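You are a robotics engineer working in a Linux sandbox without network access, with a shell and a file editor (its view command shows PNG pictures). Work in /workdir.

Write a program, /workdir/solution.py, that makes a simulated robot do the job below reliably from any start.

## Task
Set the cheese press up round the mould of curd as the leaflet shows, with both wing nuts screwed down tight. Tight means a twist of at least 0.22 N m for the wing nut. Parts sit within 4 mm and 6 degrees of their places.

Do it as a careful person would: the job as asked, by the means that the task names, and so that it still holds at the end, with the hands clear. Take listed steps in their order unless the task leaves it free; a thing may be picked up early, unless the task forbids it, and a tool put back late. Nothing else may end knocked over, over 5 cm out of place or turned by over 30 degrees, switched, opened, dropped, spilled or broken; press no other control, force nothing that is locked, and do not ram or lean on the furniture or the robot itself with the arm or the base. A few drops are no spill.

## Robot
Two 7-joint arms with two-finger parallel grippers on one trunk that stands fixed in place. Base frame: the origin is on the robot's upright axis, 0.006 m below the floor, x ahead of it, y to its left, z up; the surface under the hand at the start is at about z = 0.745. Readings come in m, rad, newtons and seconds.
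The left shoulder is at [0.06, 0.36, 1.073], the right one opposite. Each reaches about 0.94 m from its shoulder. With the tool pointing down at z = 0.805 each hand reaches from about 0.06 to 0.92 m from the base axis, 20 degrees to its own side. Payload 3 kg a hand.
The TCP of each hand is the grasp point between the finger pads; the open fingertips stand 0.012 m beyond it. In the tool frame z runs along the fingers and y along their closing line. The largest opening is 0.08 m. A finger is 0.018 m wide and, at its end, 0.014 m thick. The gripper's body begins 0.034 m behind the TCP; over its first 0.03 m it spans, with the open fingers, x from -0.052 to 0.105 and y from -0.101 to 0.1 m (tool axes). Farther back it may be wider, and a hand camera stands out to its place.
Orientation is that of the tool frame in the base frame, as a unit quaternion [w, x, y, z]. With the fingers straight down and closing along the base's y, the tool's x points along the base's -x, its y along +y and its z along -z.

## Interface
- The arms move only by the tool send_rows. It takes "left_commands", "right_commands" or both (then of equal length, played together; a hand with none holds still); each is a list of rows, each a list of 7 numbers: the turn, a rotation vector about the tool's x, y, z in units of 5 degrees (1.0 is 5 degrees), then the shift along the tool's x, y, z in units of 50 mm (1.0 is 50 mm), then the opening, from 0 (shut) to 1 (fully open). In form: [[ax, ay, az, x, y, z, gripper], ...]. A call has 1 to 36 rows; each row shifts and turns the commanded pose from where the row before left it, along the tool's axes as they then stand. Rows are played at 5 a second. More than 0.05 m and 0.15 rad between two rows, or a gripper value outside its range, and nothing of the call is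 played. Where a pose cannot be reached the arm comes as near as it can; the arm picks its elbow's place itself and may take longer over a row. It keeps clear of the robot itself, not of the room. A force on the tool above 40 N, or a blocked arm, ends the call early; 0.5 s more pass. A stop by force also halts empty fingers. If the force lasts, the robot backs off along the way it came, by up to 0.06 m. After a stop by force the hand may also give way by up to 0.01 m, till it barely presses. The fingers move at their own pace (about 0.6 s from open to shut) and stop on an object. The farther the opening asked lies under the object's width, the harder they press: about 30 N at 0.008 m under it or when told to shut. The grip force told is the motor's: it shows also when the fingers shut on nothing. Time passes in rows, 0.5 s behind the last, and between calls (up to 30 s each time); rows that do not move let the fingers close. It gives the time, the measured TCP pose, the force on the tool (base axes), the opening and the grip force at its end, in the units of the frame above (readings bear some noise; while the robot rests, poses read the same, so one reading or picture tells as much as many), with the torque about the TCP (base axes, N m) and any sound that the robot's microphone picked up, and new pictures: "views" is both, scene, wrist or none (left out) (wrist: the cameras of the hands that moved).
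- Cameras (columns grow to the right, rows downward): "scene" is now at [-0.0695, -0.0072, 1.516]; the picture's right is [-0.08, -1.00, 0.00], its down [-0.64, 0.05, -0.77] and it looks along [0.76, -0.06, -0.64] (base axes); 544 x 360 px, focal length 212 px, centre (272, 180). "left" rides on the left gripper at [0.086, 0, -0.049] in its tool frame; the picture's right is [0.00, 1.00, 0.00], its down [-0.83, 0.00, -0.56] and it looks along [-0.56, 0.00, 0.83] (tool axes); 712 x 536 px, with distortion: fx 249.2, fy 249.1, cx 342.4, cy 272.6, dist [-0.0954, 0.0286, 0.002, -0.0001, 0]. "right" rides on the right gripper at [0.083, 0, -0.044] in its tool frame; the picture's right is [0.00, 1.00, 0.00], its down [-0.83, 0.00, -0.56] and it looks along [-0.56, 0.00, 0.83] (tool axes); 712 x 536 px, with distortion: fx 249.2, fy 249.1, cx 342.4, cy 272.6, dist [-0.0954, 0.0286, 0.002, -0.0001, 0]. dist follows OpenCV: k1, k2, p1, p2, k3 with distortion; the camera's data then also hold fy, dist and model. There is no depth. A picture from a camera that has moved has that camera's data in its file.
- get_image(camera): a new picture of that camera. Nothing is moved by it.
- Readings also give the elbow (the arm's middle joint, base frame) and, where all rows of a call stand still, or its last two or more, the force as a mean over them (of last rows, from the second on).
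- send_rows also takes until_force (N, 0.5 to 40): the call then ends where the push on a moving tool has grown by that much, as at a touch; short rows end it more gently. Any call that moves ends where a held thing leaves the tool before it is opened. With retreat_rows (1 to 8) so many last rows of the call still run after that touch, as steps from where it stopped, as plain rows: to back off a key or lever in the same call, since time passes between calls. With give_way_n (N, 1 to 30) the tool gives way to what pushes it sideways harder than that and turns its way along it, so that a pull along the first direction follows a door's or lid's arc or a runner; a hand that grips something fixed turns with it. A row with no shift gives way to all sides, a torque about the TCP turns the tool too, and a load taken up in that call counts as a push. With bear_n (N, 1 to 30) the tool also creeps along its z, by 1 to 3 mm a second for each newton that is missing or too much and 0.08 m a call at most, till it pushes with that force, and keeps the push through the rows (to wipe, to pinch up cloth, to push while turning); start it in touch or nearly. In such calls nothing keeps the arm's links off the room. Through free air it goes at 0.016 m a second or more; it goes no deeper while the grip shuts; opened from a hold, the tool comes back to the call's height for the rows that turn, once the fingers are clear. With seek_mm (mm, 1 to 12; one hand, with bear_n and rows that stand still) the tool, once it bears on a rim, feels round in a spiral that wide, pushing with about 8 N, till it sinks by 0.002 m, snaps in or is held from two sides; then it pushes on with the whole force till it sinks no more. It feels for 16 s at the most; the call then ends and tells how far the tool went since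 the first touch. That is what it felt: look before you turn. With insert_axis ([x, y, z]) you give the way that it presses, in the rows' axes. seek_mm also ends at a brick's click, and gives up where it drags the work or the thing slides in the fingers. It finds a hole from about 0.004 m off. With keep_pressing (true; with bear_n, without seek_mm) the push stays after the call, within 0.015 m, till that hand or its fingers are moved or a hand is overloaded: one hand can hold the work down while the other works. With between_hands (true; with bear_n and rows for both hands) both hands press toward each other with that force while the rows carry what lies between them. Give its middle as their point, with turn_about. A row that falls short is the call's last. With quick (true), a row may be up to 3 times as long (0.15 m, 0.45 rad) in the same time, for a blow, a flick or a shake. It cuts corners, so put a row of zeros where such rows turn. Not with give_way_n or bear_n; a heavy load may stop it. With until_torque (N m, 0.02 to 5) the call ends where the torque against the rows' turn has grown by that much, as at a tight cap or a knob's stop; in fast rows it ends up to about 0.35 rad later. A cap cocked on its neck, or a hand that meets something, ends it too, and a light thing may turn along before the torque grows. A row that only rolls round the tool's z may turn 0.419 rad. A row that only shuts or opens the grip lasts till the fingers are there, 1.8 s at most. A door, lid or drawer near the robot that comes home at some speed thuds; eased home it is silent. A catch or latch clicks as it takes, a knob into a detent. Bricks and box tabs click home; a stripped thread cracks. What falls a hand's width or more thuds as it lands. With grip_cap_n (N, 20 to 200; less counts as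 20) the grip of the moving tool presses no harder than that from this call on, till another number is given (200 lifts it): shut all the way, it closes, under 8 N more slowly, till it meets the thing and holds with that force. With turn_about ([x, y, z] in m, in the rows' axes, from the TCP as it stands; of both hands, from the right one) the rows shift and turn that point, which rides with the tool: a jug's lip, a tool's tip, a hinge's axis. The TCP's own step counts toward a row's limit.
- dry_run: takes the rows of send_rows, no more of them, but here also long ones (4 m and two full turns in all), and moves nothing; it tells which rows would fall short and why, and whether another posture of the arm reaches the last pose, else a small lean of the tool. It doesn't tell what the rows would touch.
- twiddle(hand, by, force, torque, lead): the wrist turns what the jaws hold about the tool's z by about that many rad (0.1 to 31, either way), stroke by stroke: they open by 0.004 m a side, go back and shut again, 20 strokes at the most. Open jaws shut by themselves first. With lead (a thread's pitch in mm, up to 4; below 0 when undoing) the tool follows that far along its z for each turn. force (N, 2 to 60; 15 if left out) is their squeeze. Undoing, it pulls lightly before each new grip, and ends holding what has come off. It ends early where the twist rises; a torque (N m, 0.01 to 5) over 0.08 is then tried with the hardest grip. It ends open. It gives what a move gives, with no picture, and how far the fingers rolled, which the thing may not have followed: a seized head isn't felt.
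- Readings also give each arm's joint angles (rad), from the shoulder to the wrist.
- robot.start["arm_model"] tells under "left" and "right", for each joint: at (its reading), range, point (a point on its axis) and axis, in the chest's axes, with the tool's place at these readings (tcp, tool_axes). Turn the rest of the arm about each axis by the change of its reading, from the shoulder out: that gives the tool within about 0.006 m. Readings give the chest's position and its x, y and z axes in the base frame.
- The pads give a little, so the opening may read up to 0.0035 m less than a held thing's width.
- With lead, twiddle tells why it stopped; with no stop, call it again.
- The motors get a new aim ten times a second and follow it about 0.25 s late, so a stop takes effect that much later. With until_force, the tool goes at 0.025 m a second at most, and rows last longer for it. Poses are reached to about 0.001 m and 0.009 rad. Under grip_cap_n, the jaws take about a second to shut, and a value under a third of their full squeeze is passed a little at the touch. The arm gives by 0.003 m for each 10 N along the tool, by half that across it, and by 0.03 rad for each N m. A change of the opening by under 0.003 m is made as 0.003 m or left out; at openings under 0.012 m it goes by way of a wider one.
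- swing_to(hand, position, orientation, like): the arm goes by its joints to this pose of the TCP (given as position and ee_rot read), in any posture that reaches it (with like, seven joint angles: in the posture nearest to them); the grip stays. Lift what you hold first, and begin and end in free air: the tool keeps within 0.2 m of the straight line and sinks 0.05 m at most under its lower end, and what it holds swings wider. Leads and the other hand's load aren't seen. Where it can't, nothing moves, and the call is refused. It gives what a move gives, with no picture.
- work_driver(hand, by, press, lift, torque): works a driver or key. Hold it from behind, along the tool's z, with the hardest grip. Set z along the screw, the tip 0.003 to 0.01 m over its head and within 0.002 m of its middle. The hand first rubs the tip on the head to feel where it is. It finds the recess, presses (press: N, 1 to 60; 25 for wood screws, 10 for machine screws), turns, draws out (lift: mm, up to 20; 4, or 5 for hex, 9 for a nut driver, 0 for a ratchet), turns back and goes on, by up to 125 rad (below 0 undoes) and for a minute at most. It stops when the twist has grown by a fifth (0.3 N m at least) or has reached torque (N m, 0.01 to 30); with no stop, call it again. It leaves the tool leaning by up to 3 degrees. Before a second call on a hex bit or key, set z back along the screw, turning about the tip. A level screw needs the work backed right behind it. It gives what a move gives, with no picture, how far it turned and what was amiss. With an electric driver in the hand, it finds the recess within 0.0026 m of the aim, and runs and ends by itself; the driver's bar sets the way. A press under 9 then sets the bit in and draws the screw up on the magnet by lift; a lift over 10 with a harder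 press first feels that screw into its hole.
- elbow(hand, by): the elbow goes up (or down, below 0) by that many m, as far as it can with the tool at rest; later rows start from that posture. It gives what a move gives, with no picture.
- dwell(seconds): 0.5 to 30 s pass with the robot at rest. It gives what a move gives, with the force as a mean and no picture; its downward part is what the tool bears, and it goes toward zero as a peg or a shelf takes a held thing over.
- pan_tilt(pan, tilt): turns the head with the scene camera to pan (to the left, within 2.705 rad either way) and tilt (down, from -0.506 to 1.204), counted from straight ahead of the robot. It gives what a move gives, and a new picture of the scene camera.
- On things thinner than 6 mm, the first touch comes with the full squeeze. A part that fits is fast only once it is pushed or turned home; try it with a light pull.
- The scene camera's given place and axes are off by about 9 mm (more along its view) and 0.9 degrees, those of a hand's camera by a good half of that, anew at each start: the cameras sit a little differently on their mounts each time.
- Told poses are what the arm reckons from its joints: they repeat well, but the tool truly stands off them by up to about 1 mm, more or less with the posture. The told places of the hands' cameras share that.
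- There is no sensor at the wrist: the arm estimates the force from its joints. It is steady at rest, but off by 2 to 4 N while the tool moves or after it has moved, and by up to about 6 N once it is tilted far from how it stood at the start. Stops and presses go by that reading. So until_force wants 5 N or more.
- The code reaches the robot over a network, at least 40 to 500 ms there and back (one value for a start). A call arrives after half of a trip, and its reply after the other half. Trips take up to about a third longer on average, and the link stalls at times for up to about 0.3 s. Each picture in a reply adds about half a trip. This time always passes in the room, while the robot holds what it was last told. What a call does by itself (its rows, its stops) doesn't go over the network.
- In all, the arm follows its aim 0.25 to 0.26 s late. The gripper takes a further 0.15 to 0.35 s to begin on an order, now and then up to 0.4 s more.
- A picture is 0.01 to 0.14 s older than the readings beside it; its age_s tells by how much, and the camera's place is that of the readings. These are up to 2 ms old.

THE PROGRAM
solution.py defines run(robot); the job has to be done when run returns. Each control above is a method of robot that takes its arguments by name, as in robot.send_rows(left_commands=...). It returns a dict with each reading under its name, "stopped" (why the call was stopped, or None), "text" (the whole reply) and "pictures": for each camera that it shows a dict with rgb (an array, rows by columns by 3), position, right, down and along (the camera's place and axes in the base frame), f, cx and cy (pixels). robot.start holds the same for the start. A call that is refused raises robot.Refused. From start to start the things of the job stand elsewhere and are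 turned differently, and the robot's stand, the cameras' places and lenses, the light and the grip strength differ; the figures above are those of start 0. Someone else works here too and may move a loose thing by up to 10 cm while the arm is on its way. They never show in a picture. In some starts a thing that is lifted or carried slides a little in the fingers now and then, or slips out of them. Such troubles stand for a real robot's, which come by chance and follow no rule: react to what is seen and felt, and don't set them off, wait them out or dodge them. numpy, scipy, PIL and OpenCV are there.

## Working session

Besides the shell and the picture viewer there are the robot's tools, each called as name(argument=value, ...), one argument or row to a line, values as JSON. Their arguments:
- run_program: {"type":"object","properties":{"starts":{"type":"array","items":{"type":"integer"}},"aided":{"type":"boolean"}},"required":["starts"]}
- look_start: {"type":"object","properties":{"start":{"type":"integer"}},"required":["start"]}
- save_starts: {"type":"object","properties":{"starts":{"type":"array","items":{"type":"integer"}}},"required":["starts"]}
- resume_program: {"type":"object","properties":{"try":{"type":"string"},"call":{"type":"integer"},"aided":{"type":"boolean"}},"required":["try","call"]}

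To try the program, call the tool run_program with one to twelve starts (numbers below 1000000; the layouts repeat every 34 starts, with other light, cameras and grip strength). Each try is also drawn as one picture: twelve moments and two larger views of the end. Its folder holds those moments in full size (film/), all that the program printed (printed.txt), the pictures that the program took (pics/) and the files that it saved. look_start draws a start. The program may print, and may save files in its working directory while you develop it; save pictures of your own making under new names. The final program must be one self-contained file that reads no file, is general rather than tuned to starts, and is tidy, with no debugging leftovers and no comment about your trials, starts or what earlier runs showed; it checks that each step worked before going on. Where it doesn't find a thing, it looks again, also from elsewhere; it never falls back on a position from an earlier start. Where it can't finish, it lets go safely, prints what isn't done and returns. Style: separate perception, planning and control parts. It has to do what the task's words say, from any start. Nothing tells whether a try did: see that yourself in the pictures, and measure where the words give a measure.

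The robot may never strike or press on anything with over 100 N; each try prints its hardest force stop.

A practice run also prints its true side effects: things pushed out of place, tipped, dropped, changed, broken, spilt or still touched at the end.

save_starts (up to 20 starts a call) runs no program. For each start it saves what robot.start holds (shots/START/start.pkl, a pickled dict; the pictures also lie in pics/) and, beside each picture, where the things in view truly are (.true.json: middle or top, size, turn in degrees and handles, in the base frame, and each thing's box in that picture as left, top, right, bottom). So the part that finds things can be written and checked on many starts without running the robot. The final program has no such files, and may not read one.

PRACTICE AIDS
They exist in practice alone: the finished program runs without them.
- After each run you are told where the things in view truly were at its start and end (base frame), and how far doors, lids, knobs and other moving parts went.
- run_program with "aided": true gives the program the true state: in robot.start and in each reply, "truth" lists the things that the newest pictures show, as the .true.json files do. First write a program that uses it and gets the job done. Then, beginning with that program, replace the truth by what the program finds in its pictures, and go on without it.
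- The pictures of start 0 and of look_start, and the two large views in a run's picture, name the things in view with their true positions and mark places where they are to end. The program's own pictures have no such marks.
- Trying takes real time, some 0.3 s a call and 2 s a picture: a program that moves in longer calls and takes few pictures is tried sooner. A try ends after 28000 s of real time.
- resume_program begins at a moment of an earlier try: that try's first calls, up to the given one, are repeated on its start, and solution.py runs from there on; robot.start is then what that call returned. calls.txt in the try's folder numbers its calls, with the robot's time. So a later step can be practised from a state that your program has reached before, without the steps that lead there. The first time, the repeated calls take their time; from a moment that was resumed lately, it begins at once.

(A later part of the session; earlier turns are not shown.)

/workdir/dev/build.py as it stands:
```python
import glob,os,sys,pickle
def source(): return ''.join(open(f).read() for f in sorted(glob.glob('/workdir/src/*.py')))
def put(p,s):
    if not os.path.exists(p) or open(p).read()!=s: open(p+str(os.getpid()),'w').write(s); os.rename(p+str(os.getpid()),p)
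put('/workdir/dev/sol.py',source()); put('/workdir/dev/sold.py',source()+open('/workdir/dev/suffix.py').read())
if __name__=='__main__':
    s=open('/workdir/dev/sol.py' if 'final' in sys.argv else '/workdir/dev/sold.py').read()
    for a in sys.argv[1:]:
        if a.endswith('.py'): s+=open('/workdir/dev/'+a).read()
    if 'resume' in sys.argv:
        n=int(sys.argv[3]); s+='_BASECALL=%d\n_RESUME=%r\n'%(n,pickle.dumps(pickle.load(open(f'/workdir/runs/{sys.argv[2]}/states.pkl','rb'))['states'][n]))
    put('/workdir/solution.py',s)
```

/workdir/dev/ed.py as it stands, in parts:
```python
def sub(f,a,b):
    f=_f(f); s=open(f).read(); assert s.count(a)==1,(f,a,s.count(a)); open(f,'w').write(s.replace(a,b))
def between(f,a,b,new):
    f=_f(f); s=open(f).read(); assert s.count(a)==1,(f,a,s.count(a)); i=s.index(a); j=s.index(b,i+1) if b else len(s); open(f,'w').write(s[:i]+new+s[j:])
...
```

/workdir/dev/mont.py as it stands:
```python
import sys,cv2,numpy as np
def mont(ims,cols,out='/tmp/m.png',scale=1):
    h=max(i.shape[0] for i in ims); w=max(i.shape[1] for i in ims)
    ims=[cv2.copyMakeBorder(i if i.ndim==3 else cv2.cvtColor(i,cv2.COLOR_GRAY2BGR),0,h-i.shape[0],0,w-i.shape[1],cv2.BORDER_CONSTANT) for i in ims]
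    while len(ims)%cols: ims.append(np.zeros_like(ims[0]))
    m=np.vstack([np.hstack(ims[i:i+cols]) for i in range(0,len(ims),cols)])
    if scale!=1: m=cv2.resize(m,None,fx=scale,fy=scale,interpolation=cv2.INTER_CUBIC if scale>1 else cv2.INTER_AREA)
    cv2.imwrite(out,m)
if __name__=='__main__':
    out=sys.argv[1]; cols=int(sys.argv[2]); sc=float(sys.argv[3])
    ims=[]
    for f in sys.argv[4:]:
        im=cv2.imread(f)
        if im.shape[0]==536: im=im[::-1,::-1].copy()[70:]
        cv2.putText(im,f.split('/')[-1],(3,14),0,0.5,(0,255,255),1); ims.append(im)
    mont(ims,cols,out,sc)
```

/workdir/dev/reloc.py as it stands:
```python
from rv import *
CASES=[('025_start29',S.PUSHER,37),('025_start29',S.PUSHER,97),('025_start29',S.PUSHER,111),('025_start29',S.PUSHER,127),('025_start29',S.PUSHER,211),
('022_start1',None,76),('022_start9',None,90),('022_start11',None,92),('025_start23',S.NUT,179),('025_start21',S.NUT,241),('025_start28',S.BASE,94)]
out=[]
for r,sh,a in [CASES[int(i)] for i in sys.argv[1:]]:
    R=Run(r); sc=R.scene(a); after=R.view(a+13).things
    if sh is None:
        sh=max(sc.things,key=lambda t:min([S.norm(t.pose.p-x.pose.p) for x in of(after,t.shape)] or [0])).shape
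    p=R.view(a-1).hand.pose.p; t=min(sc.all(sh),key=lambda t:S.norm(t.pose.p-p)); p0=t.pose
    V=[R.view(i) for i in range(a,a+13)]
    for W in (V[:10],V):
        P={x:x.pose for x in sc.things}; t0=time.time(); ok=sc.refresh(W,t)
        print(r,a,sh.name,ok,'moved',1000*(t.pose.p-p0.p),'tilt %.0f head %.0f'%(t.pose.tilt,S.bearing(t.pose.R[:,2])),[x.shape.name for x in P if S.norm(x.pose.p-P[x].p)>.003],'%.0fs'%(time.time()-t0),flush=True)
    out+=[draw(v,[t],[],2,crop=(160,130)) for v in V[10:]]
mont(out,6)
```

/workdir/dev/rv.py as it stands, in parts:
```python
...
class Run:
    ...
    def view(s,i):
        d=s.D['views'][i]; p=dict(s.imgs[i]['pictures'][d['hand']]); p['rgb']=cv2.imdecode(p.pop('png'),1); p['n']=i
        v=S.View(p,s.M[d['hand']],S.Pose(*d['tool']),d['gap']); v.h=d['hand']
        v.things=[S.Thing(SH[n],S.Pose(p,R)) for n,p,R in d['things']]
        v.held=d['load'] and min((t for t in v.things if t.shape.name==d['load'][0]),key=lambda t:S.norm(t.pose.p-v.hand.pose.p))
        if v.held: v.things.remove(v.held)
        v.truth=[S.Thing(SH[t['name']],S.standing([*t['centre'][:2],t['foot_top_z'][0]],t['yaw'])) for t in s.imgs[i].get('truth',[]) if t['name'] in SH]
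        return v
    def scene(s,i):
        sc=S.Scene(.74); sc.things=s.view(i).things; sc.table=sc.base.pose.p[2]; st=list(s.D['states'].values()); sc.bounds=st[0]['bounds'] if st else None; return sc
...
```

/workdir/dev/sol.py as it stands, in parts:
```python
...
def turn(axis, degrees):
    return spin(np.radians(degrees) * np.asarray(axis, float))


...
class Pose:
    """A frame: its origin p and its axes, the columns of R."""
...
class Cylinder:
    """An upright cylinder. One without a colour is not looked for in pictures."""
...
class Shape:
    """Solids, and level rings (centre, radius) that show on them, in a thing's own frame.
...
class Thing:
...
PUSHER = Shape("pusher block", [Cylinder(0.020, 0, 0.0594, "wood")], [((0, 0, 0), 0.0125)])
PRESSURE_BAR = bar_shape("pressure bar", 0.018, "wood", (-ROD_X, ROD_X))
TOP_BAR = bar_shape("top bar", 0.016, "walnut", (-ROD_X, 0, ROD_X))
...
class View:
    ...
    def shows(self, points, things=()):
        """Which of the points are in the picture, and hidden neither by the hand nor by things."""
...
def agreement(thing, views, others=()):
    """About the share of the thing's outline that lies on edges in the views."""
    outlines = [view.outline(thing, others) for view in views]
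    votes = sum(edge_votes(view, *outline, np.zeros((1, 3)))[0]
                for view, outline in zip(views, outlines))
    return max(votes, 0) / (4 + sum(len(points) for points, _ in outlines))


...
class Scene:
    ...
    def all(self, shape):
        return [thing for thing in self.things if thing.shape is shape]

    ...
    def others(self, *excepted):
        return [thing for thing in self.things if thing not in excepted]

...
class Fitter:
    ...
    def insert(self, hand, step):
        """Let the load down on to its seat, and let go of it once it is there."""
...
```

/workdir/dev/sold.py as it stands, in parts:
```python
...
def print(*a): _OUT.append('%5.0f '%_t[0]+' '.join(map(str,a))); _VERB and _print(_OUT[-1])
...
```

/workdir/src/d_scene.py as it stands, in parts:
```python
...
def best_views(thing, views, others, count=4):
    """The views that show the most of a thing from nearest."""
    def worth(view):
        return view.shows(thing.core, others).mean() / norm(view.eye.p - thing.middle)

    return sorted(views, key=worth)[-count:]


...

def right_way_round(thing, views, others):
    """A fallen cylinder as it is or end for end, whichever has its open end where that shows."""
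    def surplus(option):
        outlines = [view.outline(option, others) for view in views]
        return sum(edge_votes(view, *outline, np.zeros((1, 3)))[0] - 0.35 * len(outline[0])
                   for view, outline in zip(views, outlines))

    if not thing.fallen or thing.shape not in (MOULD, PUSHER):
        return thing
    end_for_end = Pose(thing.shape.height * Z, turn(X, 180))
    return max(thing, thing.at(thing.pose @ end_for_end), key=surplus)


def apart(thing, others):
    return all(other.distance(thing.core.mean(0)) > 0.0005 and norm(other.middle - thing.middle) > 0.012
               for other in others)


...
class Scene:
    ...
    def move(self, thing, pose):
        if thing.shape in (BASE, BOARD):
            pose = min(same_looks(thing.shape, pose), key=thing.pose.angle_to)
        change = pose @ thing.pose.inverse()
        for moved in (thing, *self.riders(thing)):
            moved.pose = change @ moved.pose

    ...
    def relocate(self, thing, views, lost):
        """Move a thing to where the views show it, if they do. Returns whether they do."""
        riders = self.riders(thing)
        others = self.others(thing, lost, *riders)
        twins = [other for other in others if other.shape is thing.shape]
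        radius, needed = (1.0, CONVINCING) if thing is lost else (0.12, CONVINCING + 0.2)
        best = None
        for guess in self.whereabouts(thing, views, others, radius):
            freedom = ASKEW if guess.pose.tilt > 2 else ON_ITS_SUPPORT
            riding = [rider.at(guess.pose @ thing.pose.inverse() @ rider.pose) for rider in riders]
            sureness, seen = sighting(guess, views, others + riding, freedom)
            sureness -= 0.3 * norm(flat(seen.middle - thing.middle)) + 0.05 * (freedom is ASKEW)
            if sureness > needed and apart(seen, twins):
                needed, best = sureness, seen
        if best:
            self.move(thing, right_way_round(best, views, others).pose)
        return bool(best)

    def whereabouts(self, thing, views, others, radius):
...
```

View /tmp/m.png

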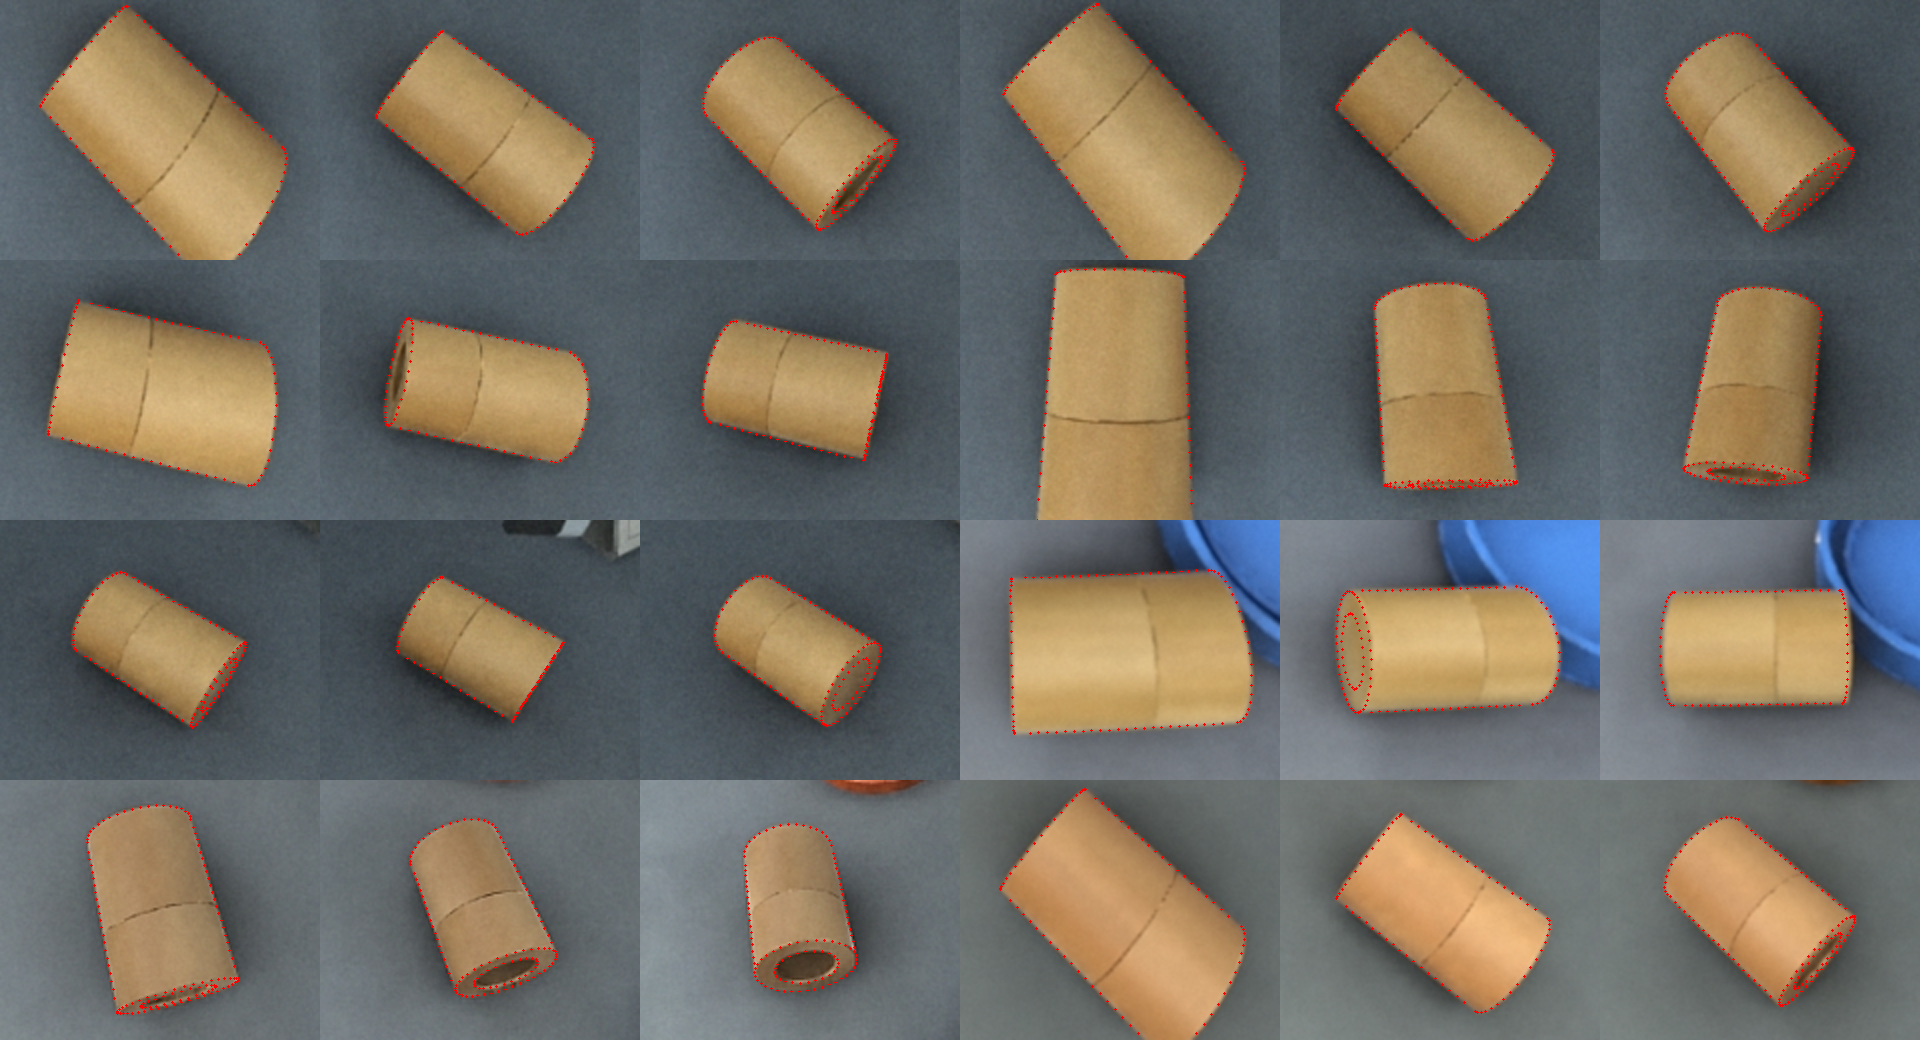

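```bash
cd /workdir; cat src/c_vision.py
```

```text
# =====================================================================================
# Perception
# =====================================================================================

ROUGH_TABLE = 0.74  # the table's height, to within some 0.015

# Tints against the grey table top in the same picture, and their spreads.
COLOURS = {
    "table": ((-0.05, 0.0, 0.0), (0.22, 0.04, 0.045)),
    "wood": ((0.15, 0.25, 0.38), (0.50, 0.12, 0.21)),
    "oak": ((-0.05, 0.33, 0.53), (0.45, 0.13, 0.26)),
    "walnut": ((-0.55, 0.31, 0.22), (0.38, 0.15, 0.15)),
    "white": ((0.52, 0.06, 0.08), (0.30, 0.08, 0.09)),
    "cream": ((0.33, 0.06, 0.13), (0.35, 0.08, 0.15)),
    "blue": ((-0.28, -0.29, -0.36), (0.65, 0.22, 0.19)),
    "orange": ((0.0, 0.60, 0.78), (0.50, 0.22, 0.50)),
    "green": ((-0.54, -0.58, 0.49), (0.70, 0.32, 0.24)),
    "steel": ((0.33, 0.05, 0.04), (0.55, 0.11, 0.12)),
    "brass": ((-0.33, 0.34, 1.05), (0.70, 0.21, 0.40)),
    "red": ((-0.25, 0.95, 0.15), (0.45, 0.32, 0.38)),
}


def resemblance(tints, colour):
    mean, spread = COLOURS[colour]
    return np.exp(-0.5 * norm((tints - mean) / spread) ** 2)


def sample(image, pixels):
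    """The image's values at any array of pixel places."""
    places = pixels.reshape(-1, 2).astype(np.float32)
    padded = np.pad(places, ((0, 1024 - len(places) % 1024), (0, 0))).reshape(-1, 1024, 2)
    values = cv2.remap(image, padded, None, cv2.INTER_LINEAR, borderMode=cv2.BORDER_REPLICATE)
    tail = image.shape[2:]
    return values.reshape(-1, *tail)[:len(places)].reshape(*pixels.shape[:-1], *tail)


def blurred(image, sigma):
    return cv2.GaussianBlur(image, (0, 0), sigma)


def tints_of(rgb):
    """A picture's brightness, red over green, and green over blue, as logarithms."""
    mixing = np.array([[1 / 3, 1, 0], [1 / 3, -1, 1], [1 / 3, 0, -1]], np.float32)
    return np.log(blurred(rgb.astype(np.float32), 0.8) + 10) @ mixing


def hand_shape(gap):
    """What a hand hides from its own camera."""
    solids = [Box((0.044, 0.21, 0.08), (0, 0, -0.073))]
    for side in (-1, 1):
        solids += [Box((0.018, 0.0145, 0.019), (0, side * (gap / 2 + 0.0072), 0.003)),
                   Box((0.021, 0.020, 0.036), (0, side * (gap / 2 + 0.017), -0.021))]
    return Shape("hand", solids)


@dataclass
class Mount:
    """What is peculiar to a hand's camera."""

    error: Pose  # how it truly sits, in the frame that the robot tells for it
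    grey: np.ndarray = None  # the tint that it gives the table
    place: Pose = None  # of that told frame on the tool


class View:
    """A picture of a hand's camera, with the pose and the opening of that hand."""

    def __init__(self, picture, mount, tool, gap):
        self.picture, self.mount = picture, mount
        axes = np.array([picture["right"], picture["down"], picture["along"]]).T
        self.told = Pose(picture["position"], spin(rotvec(axes)))
        self.hand = Thing(hand_shape(gap), self.told @ mount.place.inverse() if mount.place else tool)
        self.focal = np.array([picture["f"], picture.get("fy", picture["f"])])
        self.centre = np.array([picture["cx"], picture["cy"]])
        self.lens = np.array(picture.get("dist", np.zeros(5)))
        self.size = np.array(picture["rgb"].shape[1::-1])
        self.load = None  # what the hand holds, where that hides things

    @property
    def eye(self):
        return self.told @ self.mount.error

    @cached_property
    def light(self):
        return blurred((self.picture["rgb"].astype(np.float32) / 255) ** 1.5, 0.7)

    @cached_property
    def tints(self):
        return tints_of(self.picture["rgb"])

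    @cached_property
    def oddness(self):
        """From 0 to 1: how much each pixel stands out from its surroundings."""
        around = tints_of(cv2.medianBlur(self.picture["rgb"].astype(np.uint8), 61))
        return 1 - np.exp(-0.5 * norm((self.tints - around) / (0.25, 0.08, 0.14)) ** 2)

    def table_tints(self):
        points = lattice(0.78 + span(0.24, 0.025), span(0.55, 0.025), [ROUGH_TABLE])
        return sample(self.tints, self.project(points[self.shows(points)]))

    @cached_property
    def grey(self):
        """The table's tint in this picture, whose exposure differs a little from the others'."""
        seen = np.vstack([self.table_tints(), np.tile(self.mount.grey, (15, 1))])
        return np.median(seen[norm((seen - self.mount.grey) / COLOURS["table"][1]) < 1.5], axis=0)

    @cached_property
    def grain(self):
        """For each pixel, the doubled direction across an edge there; near zero if there is none."""
        logs = blurred(np.log(self.light + 0.02), 0.8)
        gx, gy = (cv2.Sobel(logs, -1, *order, scale=1 / 8) for order in ((1, 0), (0, 1)))
        xx, xy, yy = ((a * b).sum(-1) for a, b in ((gx, gx), (gx, gy), (gy, gy)))
        return blurred(np.dstack([xx - yy, 2 * xy]) / (xx + yy + 0.005)[..., None], 0.8)

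    def project(self, points):
        """Pixel places; points behind the camera go far outside the picture."""
        q = self.eye.inner(points)
        x, y = (np.clip(q[..., i] / np.maximum(q[..., 2], 1e-6), -3, 3) for i in (0, 1))
        k1, k2, p1, p2, k3 = self.lens
        r = x * x + y * y
        stretch = 1 + r * (k1 + r * (k2 + r * k3)) + 2 * (p1 * y + p2 * x)
        return np.stack([x * stretch + p2 * r, y * stretch + p1 * r], -1) * self.focal + self.centre

    def rays(self, pixels):
        """Directions in the camera's own axes."""
        plain = ((pixels - self.centre) / self.focal)[:, None]
        plain = cv2.undistortPointsIter(plain, np.eye(3), self.lens, None, None, (3, 40, 1e-9))[:, 0]
        return unit(np.c_[plain, np.ones(len(plain))])

    def shows(self, points, things=()):
        """Which of the points are in the picture, and hidden neither by the hand nor by things."""
        eye = self.eye.p
        shown = (abs(self.project(points) - self.size / 2) < self.size / 2 - 6).all(-1)
        sight = unit(points - eye)
        for thing in filter(None, (self.hand, self.load, *things)):
            to = thing.middle - eye
            near = shown & (to @ to - (sight @ to) ** 2 < thing.shape.extent ** 2)
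            if near.any():
                shown[near] = ~(thing.hides(eye, points[near], 0.0008, 0.98, coloured=False)
                                | thing.hides(eye, points[near], -0.0005, 0.98, coloured=True))
        return shown

    def shows_plainly(self, thing, others):
        near = norm(self.eye.p - thing.middle) < min(20 * thing.shape.extent, 0.5)
        return near and self.shows(thing.core, others).mean() > 0.7

    def across(self, points, tangents):
        """The pixel places of edge points, and the directions across the edges there."""
        pixels = self.project(points)
        return pixels, unit(self.project(points + 1e-4 * tangents) - pixels)[:, ::-1] * [1, -1]

    def outline(self, thing, others=(), pixels=4):
        """Points and tangents of the thing's edges that should show."""
        eye = thing.pose.inner(self.eye.p)
        points, tangents = thing.shape.outline(eye, pixels * norm(eye) / self.focal[0])
        points, tangents = thing.pose.outer(points), tangents @ thing.pose.R.T
        shown = self.shows(points, others)
        return points[shown], tangents[shown]

    def nearest_edges(self, points, tangents, reach):
        """For each edge point: the edge in the picture within reach, its normal, its clarity."""
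        pixels, normals = self.across(points, tangents)
        steps = span(reach + 1, 0.5)
        light = sample(self.light, pixels[:, None] + steps[:, None] * normals[:, None])
        slope = norm((light[:, 2:] - light[:, :-2]) / (light.mean(1, keepdims=True) + 0.02))
        before, here, after, steps = slope[:, :-2], slope[:, 1:-1], slope[:, 2:], steps[2:-2]
        peaks = here * (here >= before) * (here > after)
        best = (np.sqrt(peaks) * (1 - 0.5 * (steps / reach) ** 2)).argmax(1)
        at = np.arange(len(best)), best
        offset = 0.25 * (after - before)[at] / np.maximum((2 * here - before - after)[at], 1e-6)
        found = pixels + (steps[best] + offset.clip(-0.5, 0.5))[:, None] * normals
        return found, normals, np.clip((peaks[at] - 0.03) / 0.12, 0, 1)

    def edges_on(self, thing, count=700):
        """Points and tangents of the edges that the picture shows on a thing."""
        pixels = np.argwhere(norm(self.grain) > 0.45)[:, ::-1]
        points, tangents = self.cast(pixels, thing)
        some = slice(None, None, len(points) // count + 1)
        pixels, _, clarity = self.nearest_edges(points[some], tangents[some], 1.5)
        return self.cast(pixels[clarity > 0.5], thing)

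    def cast(self, pixels, thing):
        """The points of a thing that these pixels show, and the way that the grain runs there."""
        eye, rays = self.eye, self.rays(pixels) @ self.eye.R.T
        depth = thing.depth(eye.p, rays, 0.0008)
        hit = depth < self.hand.depth(eye.p, rays, 0.002)
        across = np.arctan2(*sample(self.grain, pixels[hit]).T[::-1]) / 2
        along = np.stack([-np.sin(across), np.cos(across)], -1)
        return (eye.p + (depth[hit, None] + 0.0008) * rays[hit],
                unit(self.rays(pixels[hit] + along) @ eye.R.T - rays[hit]))

    def likeness(self, points, colour):
        """From 0 to 1: how like that colour the points look."""
        tints = sample(self.tints, self.project(points)) - self.grey
        bare = 0 if colour == "steel" else resemblance(tints, "table")
        return resemblance(tints, colour) * (1 - bare)


# Edges of a finger, in mm: along the tool's x, outwards from the pad's face, along the tool's z.
FINGER_EDGES = np.array([
    [(8.7, 1.0, 9.6), (8.7, 9.4, 9.6)], [(8.7, 9.4, 9.6), (8.7, 14.2, 9.6)],
    [(8.7, 14.2, 9.6), (8.7, 14.3, -4.0)], [(8.7, 9.4, 9.6), (8.7, 9.5, -8.4)],
    [(8.7, 7.5, -6.5), (-8.7, 7.7, -6.4)], [(-8.7, 7.0, -5.9), (-8.7, 0.5, -5.7)],
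    [(8.7, 14.3, -4.0), (10.4, 26.6, -25.1)], [(-8.7, 7.7, -6.4), (-10.3, 17.1, -22.3)],
]) / 1000


def matched_rays(views):
    """For each pair of views, the rays to features of the room that both show."""
    features = []
    for view in views:
        grey = cv2.cvtColor(view.picture["rgb"], cv2.COLOR_RGB2GRAY)
        above_fingers = int(view.project(view.hand.pose.outer((0, 0, 0.024)))[1])
        keys, marks = cv2.SIFT_create(contrastThreshold=0.015).detectAndCompute(
            grey[:above_fingers], None)
        if len(keys) > 10:
            features.append((view, view.rays(np.array([key.pt for key in keys]) - 0.25),
                             np.sqrt(marks / marks.sum(1, keepdims=True))))
    for (a, rays_a, marks_a), (b, rays_b, marks_b) in itertools.combinations(features, 2):
        pairs = np.array([(best.queryIdx, best.trainIdx)
                          for best, second in cv2.BFMatcher().knnMatch(marks_a, marks_b, k=2)
                          if best.distance < 0.8 * second.distance])
        if len(pairs) > 5 and norm(a.told.p - b.told.p) > 0.03:
            yield a, b, rays_a[pairs[:, 0]], rays_b[pairs[:, 1]]


def commonest_tint(views):
    seen = np.vstack([view.table_tints() for view in views])[::len(views)]
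    company = norm((seen[:, None] - seen) / COLOURS["table"][1]) < 1
    return np.median(seen[company[company.sum(1).argmax()]], axis=0)


def calibrate(views):
    """Find how a camera sits, from views with the hand wide open. Returns how well it fits.

    Rays to the same feature have to meet, and the fingers have to show where they are.
    """
    mount, matches = views[0].mount, list(matched_rays(views))
    mount.grey = commonest_tint(views)
    mean = np.mean([view.picture["rgb"] for view in views], axis=0)
    places = [view.hand.pose.inverse() @ view.told for view in views]
    mount.place = Pose(np.mean([place.p for place in places], axis=0),
                       Rotation.from_matrix([place.R for place in places]).mean().as_matrix())
    still = View({**views[0].picture, "rgb": mean}, mount, Pose(), 0.08)
    still.told = mount.place
    points, tangents = joined([segment(*((edge + [0, 0.04, 0]) * [1, side, 1]), 0.0015, 0.15)
                               for edge in FINGER_EDGES for side in (-1, 1)])

    def ray_gaps(error):
        mount.error, gaps = Pose(error[:3], spin(error[3:])), [np.zeros(1)]
        for a, b, rays_a, rays_b in matches:
            rays_a, rays_b, line = rays_a @ a.eye.R.T, rays_b @ b.eye.R.T, b.eye.p - a.eye.p
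            plane_a, plane_b = np.cross(line, rays_a), np.cross(line, rays_b)
            gaps.append((plane_a * rays_b).sum(1) / np.hypot(norm(plane_a), norm(plane_b)))
        return np.concatenate(gaps) * still.focal[0]

    def solve(error, limit, reach=None):
        good = abs(ray_gaps(error)) < limit
        found, normals, clarity = still.nearest_edges(points, tangents, reach or 1)

        def misfit(trial):
            gaps = ray_gaps(trial)[good]
            edges = ((still.project(points) - found) * normals).sum(1) * clarity * bool(reach)
            return np.r_[gaps, 0.5 * edges, trial / 0.05]

        return least_squares(misfit, error, loss="cauchy", f_scale=limit / 4, x_scale=0.01).x

    error = solve(solve(np.zeros(6), 12), 4)
    mount.error = Pose(R=spin(error[3:]))
    shifts = lattice(span(0.012, 0.0008), span(0.012, 0.0008), span(0.024, 0.0012))
    error[:3] = shifts[edge_votes(still, points, tangents, -shifts @ still.told.R.T).argmax()]
    for reach in (4, 2, 1.5):
        error = solve(error, 2, reach)
    mount.error = Pose(error[:3], spin(error[3:]))
    return edge_votes(still, points, tangents, np.zeros((1, 3)))[0] / len(points)


def edge_votes(view, points, tangents, shifts):
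    """For each shift, about how many of the edge points then lie on edges of their direction."""
    nx, ny = view.across(points, tangents)[1].T
    doubled = np.stack([nx * nx - ny * ny, 2 * nx * ny], -1)
    batches = np.array_split(shifts, len(shifts) // 2000 + 1)
    return np.concatenate([(sample(view.grain, view.project(points + batch[:, None])) * doubled)
                           .sum((1, 2)) for batch in batches])


def search(guesses, views, shifts, others=()):
    """Of the guessed things, each shifted in all the given ways, the one whose edges fit best."""
    results = []
    for guess in guesses:
        outlines = [view.outline(guess, others, 6) for view in views]
        votes = sum(edge_votes(view, *outline, shifts) for view, outline in zip(views, outlines))
        votes /= sum(len(points) for points, _ in outlines) + 10
        results.append((votes.max(), guess.at(guess.pose + shifts[votes.argmax()])))
    return max(results, key=first)[1]


# How far a fit may shift a thing (m) and turn it (degrees), along and about three axes.
ON_ITS_SUPPORT = (0.01, 0.01, 0, 0, 0, 10)
ABOUT_LEVEL = (0.01, 0.01, 0.0003, 0, 0, 10)
UPRIGHT = (0.01, 0.01, 0.005, 0, 0, 10)
ASKEW = (0.01, 0.01, 0.0007, 3, 3, 10)
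PLAY = {IRONWORK: (0.001, 0.001, 0, 0, 0, 0.3), THREADS: (0.0004, 0.0004, 0.0002, 0, 0, 0.1),
        CENTRE_HOLE: (0.001, 0.001, 0.0004, 0, 0, 0.3)}


def fit(thing, views, freedom, others=(), axes=np.eye(3), pivot=None, reaches=(4, 3, 2, 1.5, 1.5)):
    """The thing, moved so that its edges lie on those in the views."""
    scale = np.r_[freedom[:3], np.radians(freedom[3:])]
    pivot = thing.middle if pivot is None else pivot
    change, moved = np.zeros(6), thing
    for reach in reaches:
        rows = []
        for view in views:
            points, tangents = view.outline(moved, others, 3)
            found, normals, clarity = view.nearest_edges(points, tangents, reach)
            pixels = view.project(points)
            nudges = [*axes.T, *(np.cross(axis, points - pivot) for axis in axes.T)]
            effects = [((view.project(points + 1e-5 * nudge) - pixels) * normals).sum(1) / 1e-5
                       for nudge in nudges]
            rows.append((np.transpose(effects) * scale, ((found - pixels) * normals).sum(1), clarity))
        effects, gaps, clarity = joined(rows)
        step = np.zeros(6)
        for tolerance in reach * np.array([1, 0.5, 0.35, 0.35]):
            weighted = effects.T * clarity / (1 + ((gaps - effects @ step) / tolerance) ** 2)
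            step = np.linalg.solve(weighted @ effects + np.eye(6), weighted @ gaps - change)
        change += step
        shift, twist = (change * scale).reshape(2, 3) @ axes.T
        moved = thing.at(thing.pose.turned(spin(twist), pivot) + shift)
    return moved


def agreement(thing, views, others=()):
    """About the share of the thing's outline that lies on edges in the views."""
    outlines = [view.outline(thing, others) for view in views]
    votes = sum(edge_votes(view, *outline, np.zeros((1, 3)))[0]
                for view, outline in zip(views, outlines))
    return max(votes, 0) / (4 + sum(len(points) for points, _ in outlines))


def evidence(thing, views, others=()):
    """How well edges and colour bear out that the thing is there: about 1 if it is."""
    core, mark = thing.core, thing.shape.mark
    likes = [view.likeness(core[view.shows(core, others)], mark.colour) for view in views]
    colour = np.interp(np.concatenate([[0.2], *likes]).mean(), [0, 0.25, 0.7], [0, 0.9, 1.05])
    return agreement(thing, views, others) / thing.shape.crispness * colour
```

```bash
cd /workdir/dev && cat > /tmp/a.py <<'E'
import sys; sys.path.insert(0,'/workdir/dev')
from rv import *
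CASES=[('025_start29',37),('025_start29',97),('025_start29',111),('025_start29',127),('025_start29',211),('022_start1',76),('022_start9',90),('022_start11',92)]
for r,a in CASES:
    R=Run(r); sc=R.scene(a+13); t=sc.all(S.PUSHER)[0]; V=[R.view(i) for i in range(a,a+13)]; oth=sc.others(t)
    zs=np.arange(.020,.0401,.001)
    for W in (V[:10],V[10:]):
        o=[]
        for z in zs:
            sh=S.Shape('seam',[S.Cylinder(.0185,0,.0594)],[((0,0,z),.02)]); x=S.Thing(sh,t.pose)
            o.append(S.agreement(x,W,oth))
        print(r,a,np.round(100*np.array(o)).astype(int),zs[np.argmax(o)].round(3))
E
python /tmp/a.py
```

```text
025_start29 37 [7 7 5 5 5 4 4 3 0 0 0 0 0 0 1 2 4 6 6 5 4] 0.02
025_start29 37 [ 0  0  0  0  0  0  0  0  0  0  0  0  0  0  5 17 19 15  0  0  0] 0.036
025_start29 97 [11 12 13 16 17 19 19 14 11  9  7  6  5  5  5  5  4  4  3  3  2] 0.025
025_start29 97 [ 0  0  0  2 12 11  0  0  0  0  0  0  0  0  0  0  0  0  0  0  0] 0.024
025_start29 111 [ 0  0  0  0  0  0  0  0  0  0  0  0  2  6 10  9  6  3  1  0  0] 0.034
025_start29 111 [ 0  0  0  0  0  0  0  0  0  0  0  0  0  0 14 25 16 11  0  0  0] 0.035
025_start29 127 [0 0 0 0 0 0 0 0 0 0 0 0 0 0 0 0 0 0 0 0 0] 0.02
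025_start29 127 [ 0  0  0  0  0  0  0  0  0  0  0  0  0  0 11 35 26 16  4  3  4] 0.035
025_start29 211 [ 4  5  6  7  9 10  9  8  8  6  6  5  5  5  5  4  4  4  3  4  3] 0.025
025_start29 211 [ 0  2  7 15 25 26 13  2  0  0  0  0  0  0  0  0  0  0  0  0  0] 0.025
022_start1 76 [0 0 0 0 0 0 0 0 0 0 0 0 0 0 0 0 0 0 0 0 0] 0.02
022_start1 76 [ 0  2  9 15 18  8  0  0  0  0  0  0  0  0  0  0  0  0  0  0  0] 0.024
022_start9 90 [0 0 0 0 0 0 0 0 0 0 0 0 0 0 0 0 0 0 0 0 0] 0.02
022_start9 90 [17 17 17 17 17 16 17 17 17 17 17 16 16 19 28 34 38 33 21 17 15] 0.036
022_start11 92 [0 0 0 0 0 0 0 0 0 0 0 0 0 0 0 0 0 0 0 0 0] 0.02
022_start11 92 [ 0  0  0  0  0  0  0  0  0  0  0  0  0  0 10 20 20 13  0  0  0] 0.035
```

```bash
cd /workdir/dev && python - <<'E'
from ed import *
between('d','def right_way_round','def apart','''def right_way_round(pusher, views, others):
    """The pose of a fallen pusher as it is or end for end, whichever has the seam where it shows."""
    views = best_views(pusher, views, others, 3)
    return max(pusher.pose, pusher.pose @ Pose(PUSHER.height * Z, turn(X, 180)),
               key=lambda pose: agreement(Thing(SEAM, pose), views, others))


''')
sub('d','''        if best:
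            self.move(thing, right_way_round(best, views, others).pose)
        return bool(best)''','''        if best:
            two_ended = best.shape is PUSHER and best.fallen
            self.move(thing, right_way_round(best, views, others) if two_ended else best.pose)
        return bool(best)''')
sub('b','''PRESSURE_BAR = bar''','''SEAM = Shape("pusher's seam", [Cylinder(0.0185, 0, 0.0594)], [((0, 0, 0.0243), 0.020)])
PRESSURE_BAR = bar''')
E
cat ed.py; sed -n 30,50p ../src/d_scene.py; (timeout 560 python reloc.py 8 9 10 > /tmp/r2.txt &) ; sleep 100; timeout 450 python reloc.py 1 4 5 6 7 2; cat /tmp/r2.txt
```

```text
def sub(f,a,b):
    f=_f(f); s=open(f).read(); assert s.count(a)==1,(f,a,s.count(a)); open(f,'w').write(s.replace(a,b))
def between(f,a,b,new):
    f=_f(f); s=open(f).read(); assert s.count(a)==1,(f,a,s.count(a)); i=s.index(a); j=s.index(b,i+1) if b else len(s); open(f,'w').write(s[:i]+new+s[j:])
import glob
def _f(f): return f if '/' in f else glob.glob('/workdir/src/'+f+'_*')[0]
    thing = settle(guess, views, others, 0.014, freedom, 180 * guess.fallen)
    shown = sum(view.shows(thing.core, others).mean() > 0.15 for view in views)
    return evidence(thing, views, others) * min(shown / 2, 1), thing


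def right_way_round(pusher, views, others):
    """The pose of a fallen pusher as it is or end for end, whichever has the seam where it shows."""
    views = best_views(pusher, views, others, 3)
    return max(pusher.pose, pusher.pose @ Pose(PUSHER.height * Z, turn(X, 180)),
               key=lambda pose: agreement(Thing(SEAM, pose), views, others))


def apart(thing, others):
    return all(other.distance(thing.core.mean(0)) > 0.0005 and norm(other.middle - thing.middle) > 0.012
               for other in others)


class Portrait(Shape):
    """A thing's shape, with the edges that a view shows on it in place of its outline."""

    def __init__(self, thing, view):
025_start29 97 pusher block True moved [ 21.86 119.23 -90.71] tilt 91 head -116 ['pusher block'] 62s
025_start29 97 pusher block True moved [ 22.11 119.29 -90.92] tilt 90 head -116 [] 64s
025_start29 211 pusher block True moved [  76.74   33.03 -156.88] tilt 91 head -150 ['pusher block'] 10s
025_start29 211 pusher block True moved [  76.75   33.01 -156.56] tilt 90 head -150 [] 12s
022_start1 76 pusher block True moved [ 73.48  98.79 -23.98] tilt 89 head -102 ['pusher block'] 8s
022_start1 76 pusher block True moved [ 60.7   40.52 -23.01] tilt 90 head 77 ['pusher block'] 16s
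022_start9 90 pusher block True moved [-11.46  39.87 -58.67] tilt 90 head 18 ['pusher block'] 7s
022_start9 90 pusher block True moved [-11.2   39.6  -58.53] tilt 90 head 19 [] 9s
022_start11 92 pusher block True moved [-11.72 129.55 -92.2 ] tilt 91 head -128 ['pusher block'] 8s
022_start11 92 pusher block True moved [-47.7   82.64 -91.69] tilt 90 head 52 ['pusher block'] 9s
025_start29 111 pusher block True moved [-0.48 -0.26  0.22] tilt 91 head -115 [] 11s
025_start29 111 pusher block True moved [-0.25 -0.42  0.42] tilt 90 head -116 [] 12s
025_start23 179 wing nut True moved [-0.45  0.61  3.42] tilt 0 head -8 ['wing nut'] 58s
025_start23 179 wing nut True moved [-0.45  0.61  3.42] tilt 0 head -8 [] 52s
025_start21 241 wing nut True moved [-2.28  0.6   0.  ] tilt 0 head 0 [] 91s
025_start21 241 wing nut True moved [-2.27  0.6   0.  ] tilt 0 head 0 [] 101s
025_start28 94 press base True moved [-0.27 -0.09  0.  ] tilt 0 head 0 [] 7s
025_start28 94 press base True moved [ 0.42 -0.8   0.  ] tilt 0 head 0 [] 8s
```

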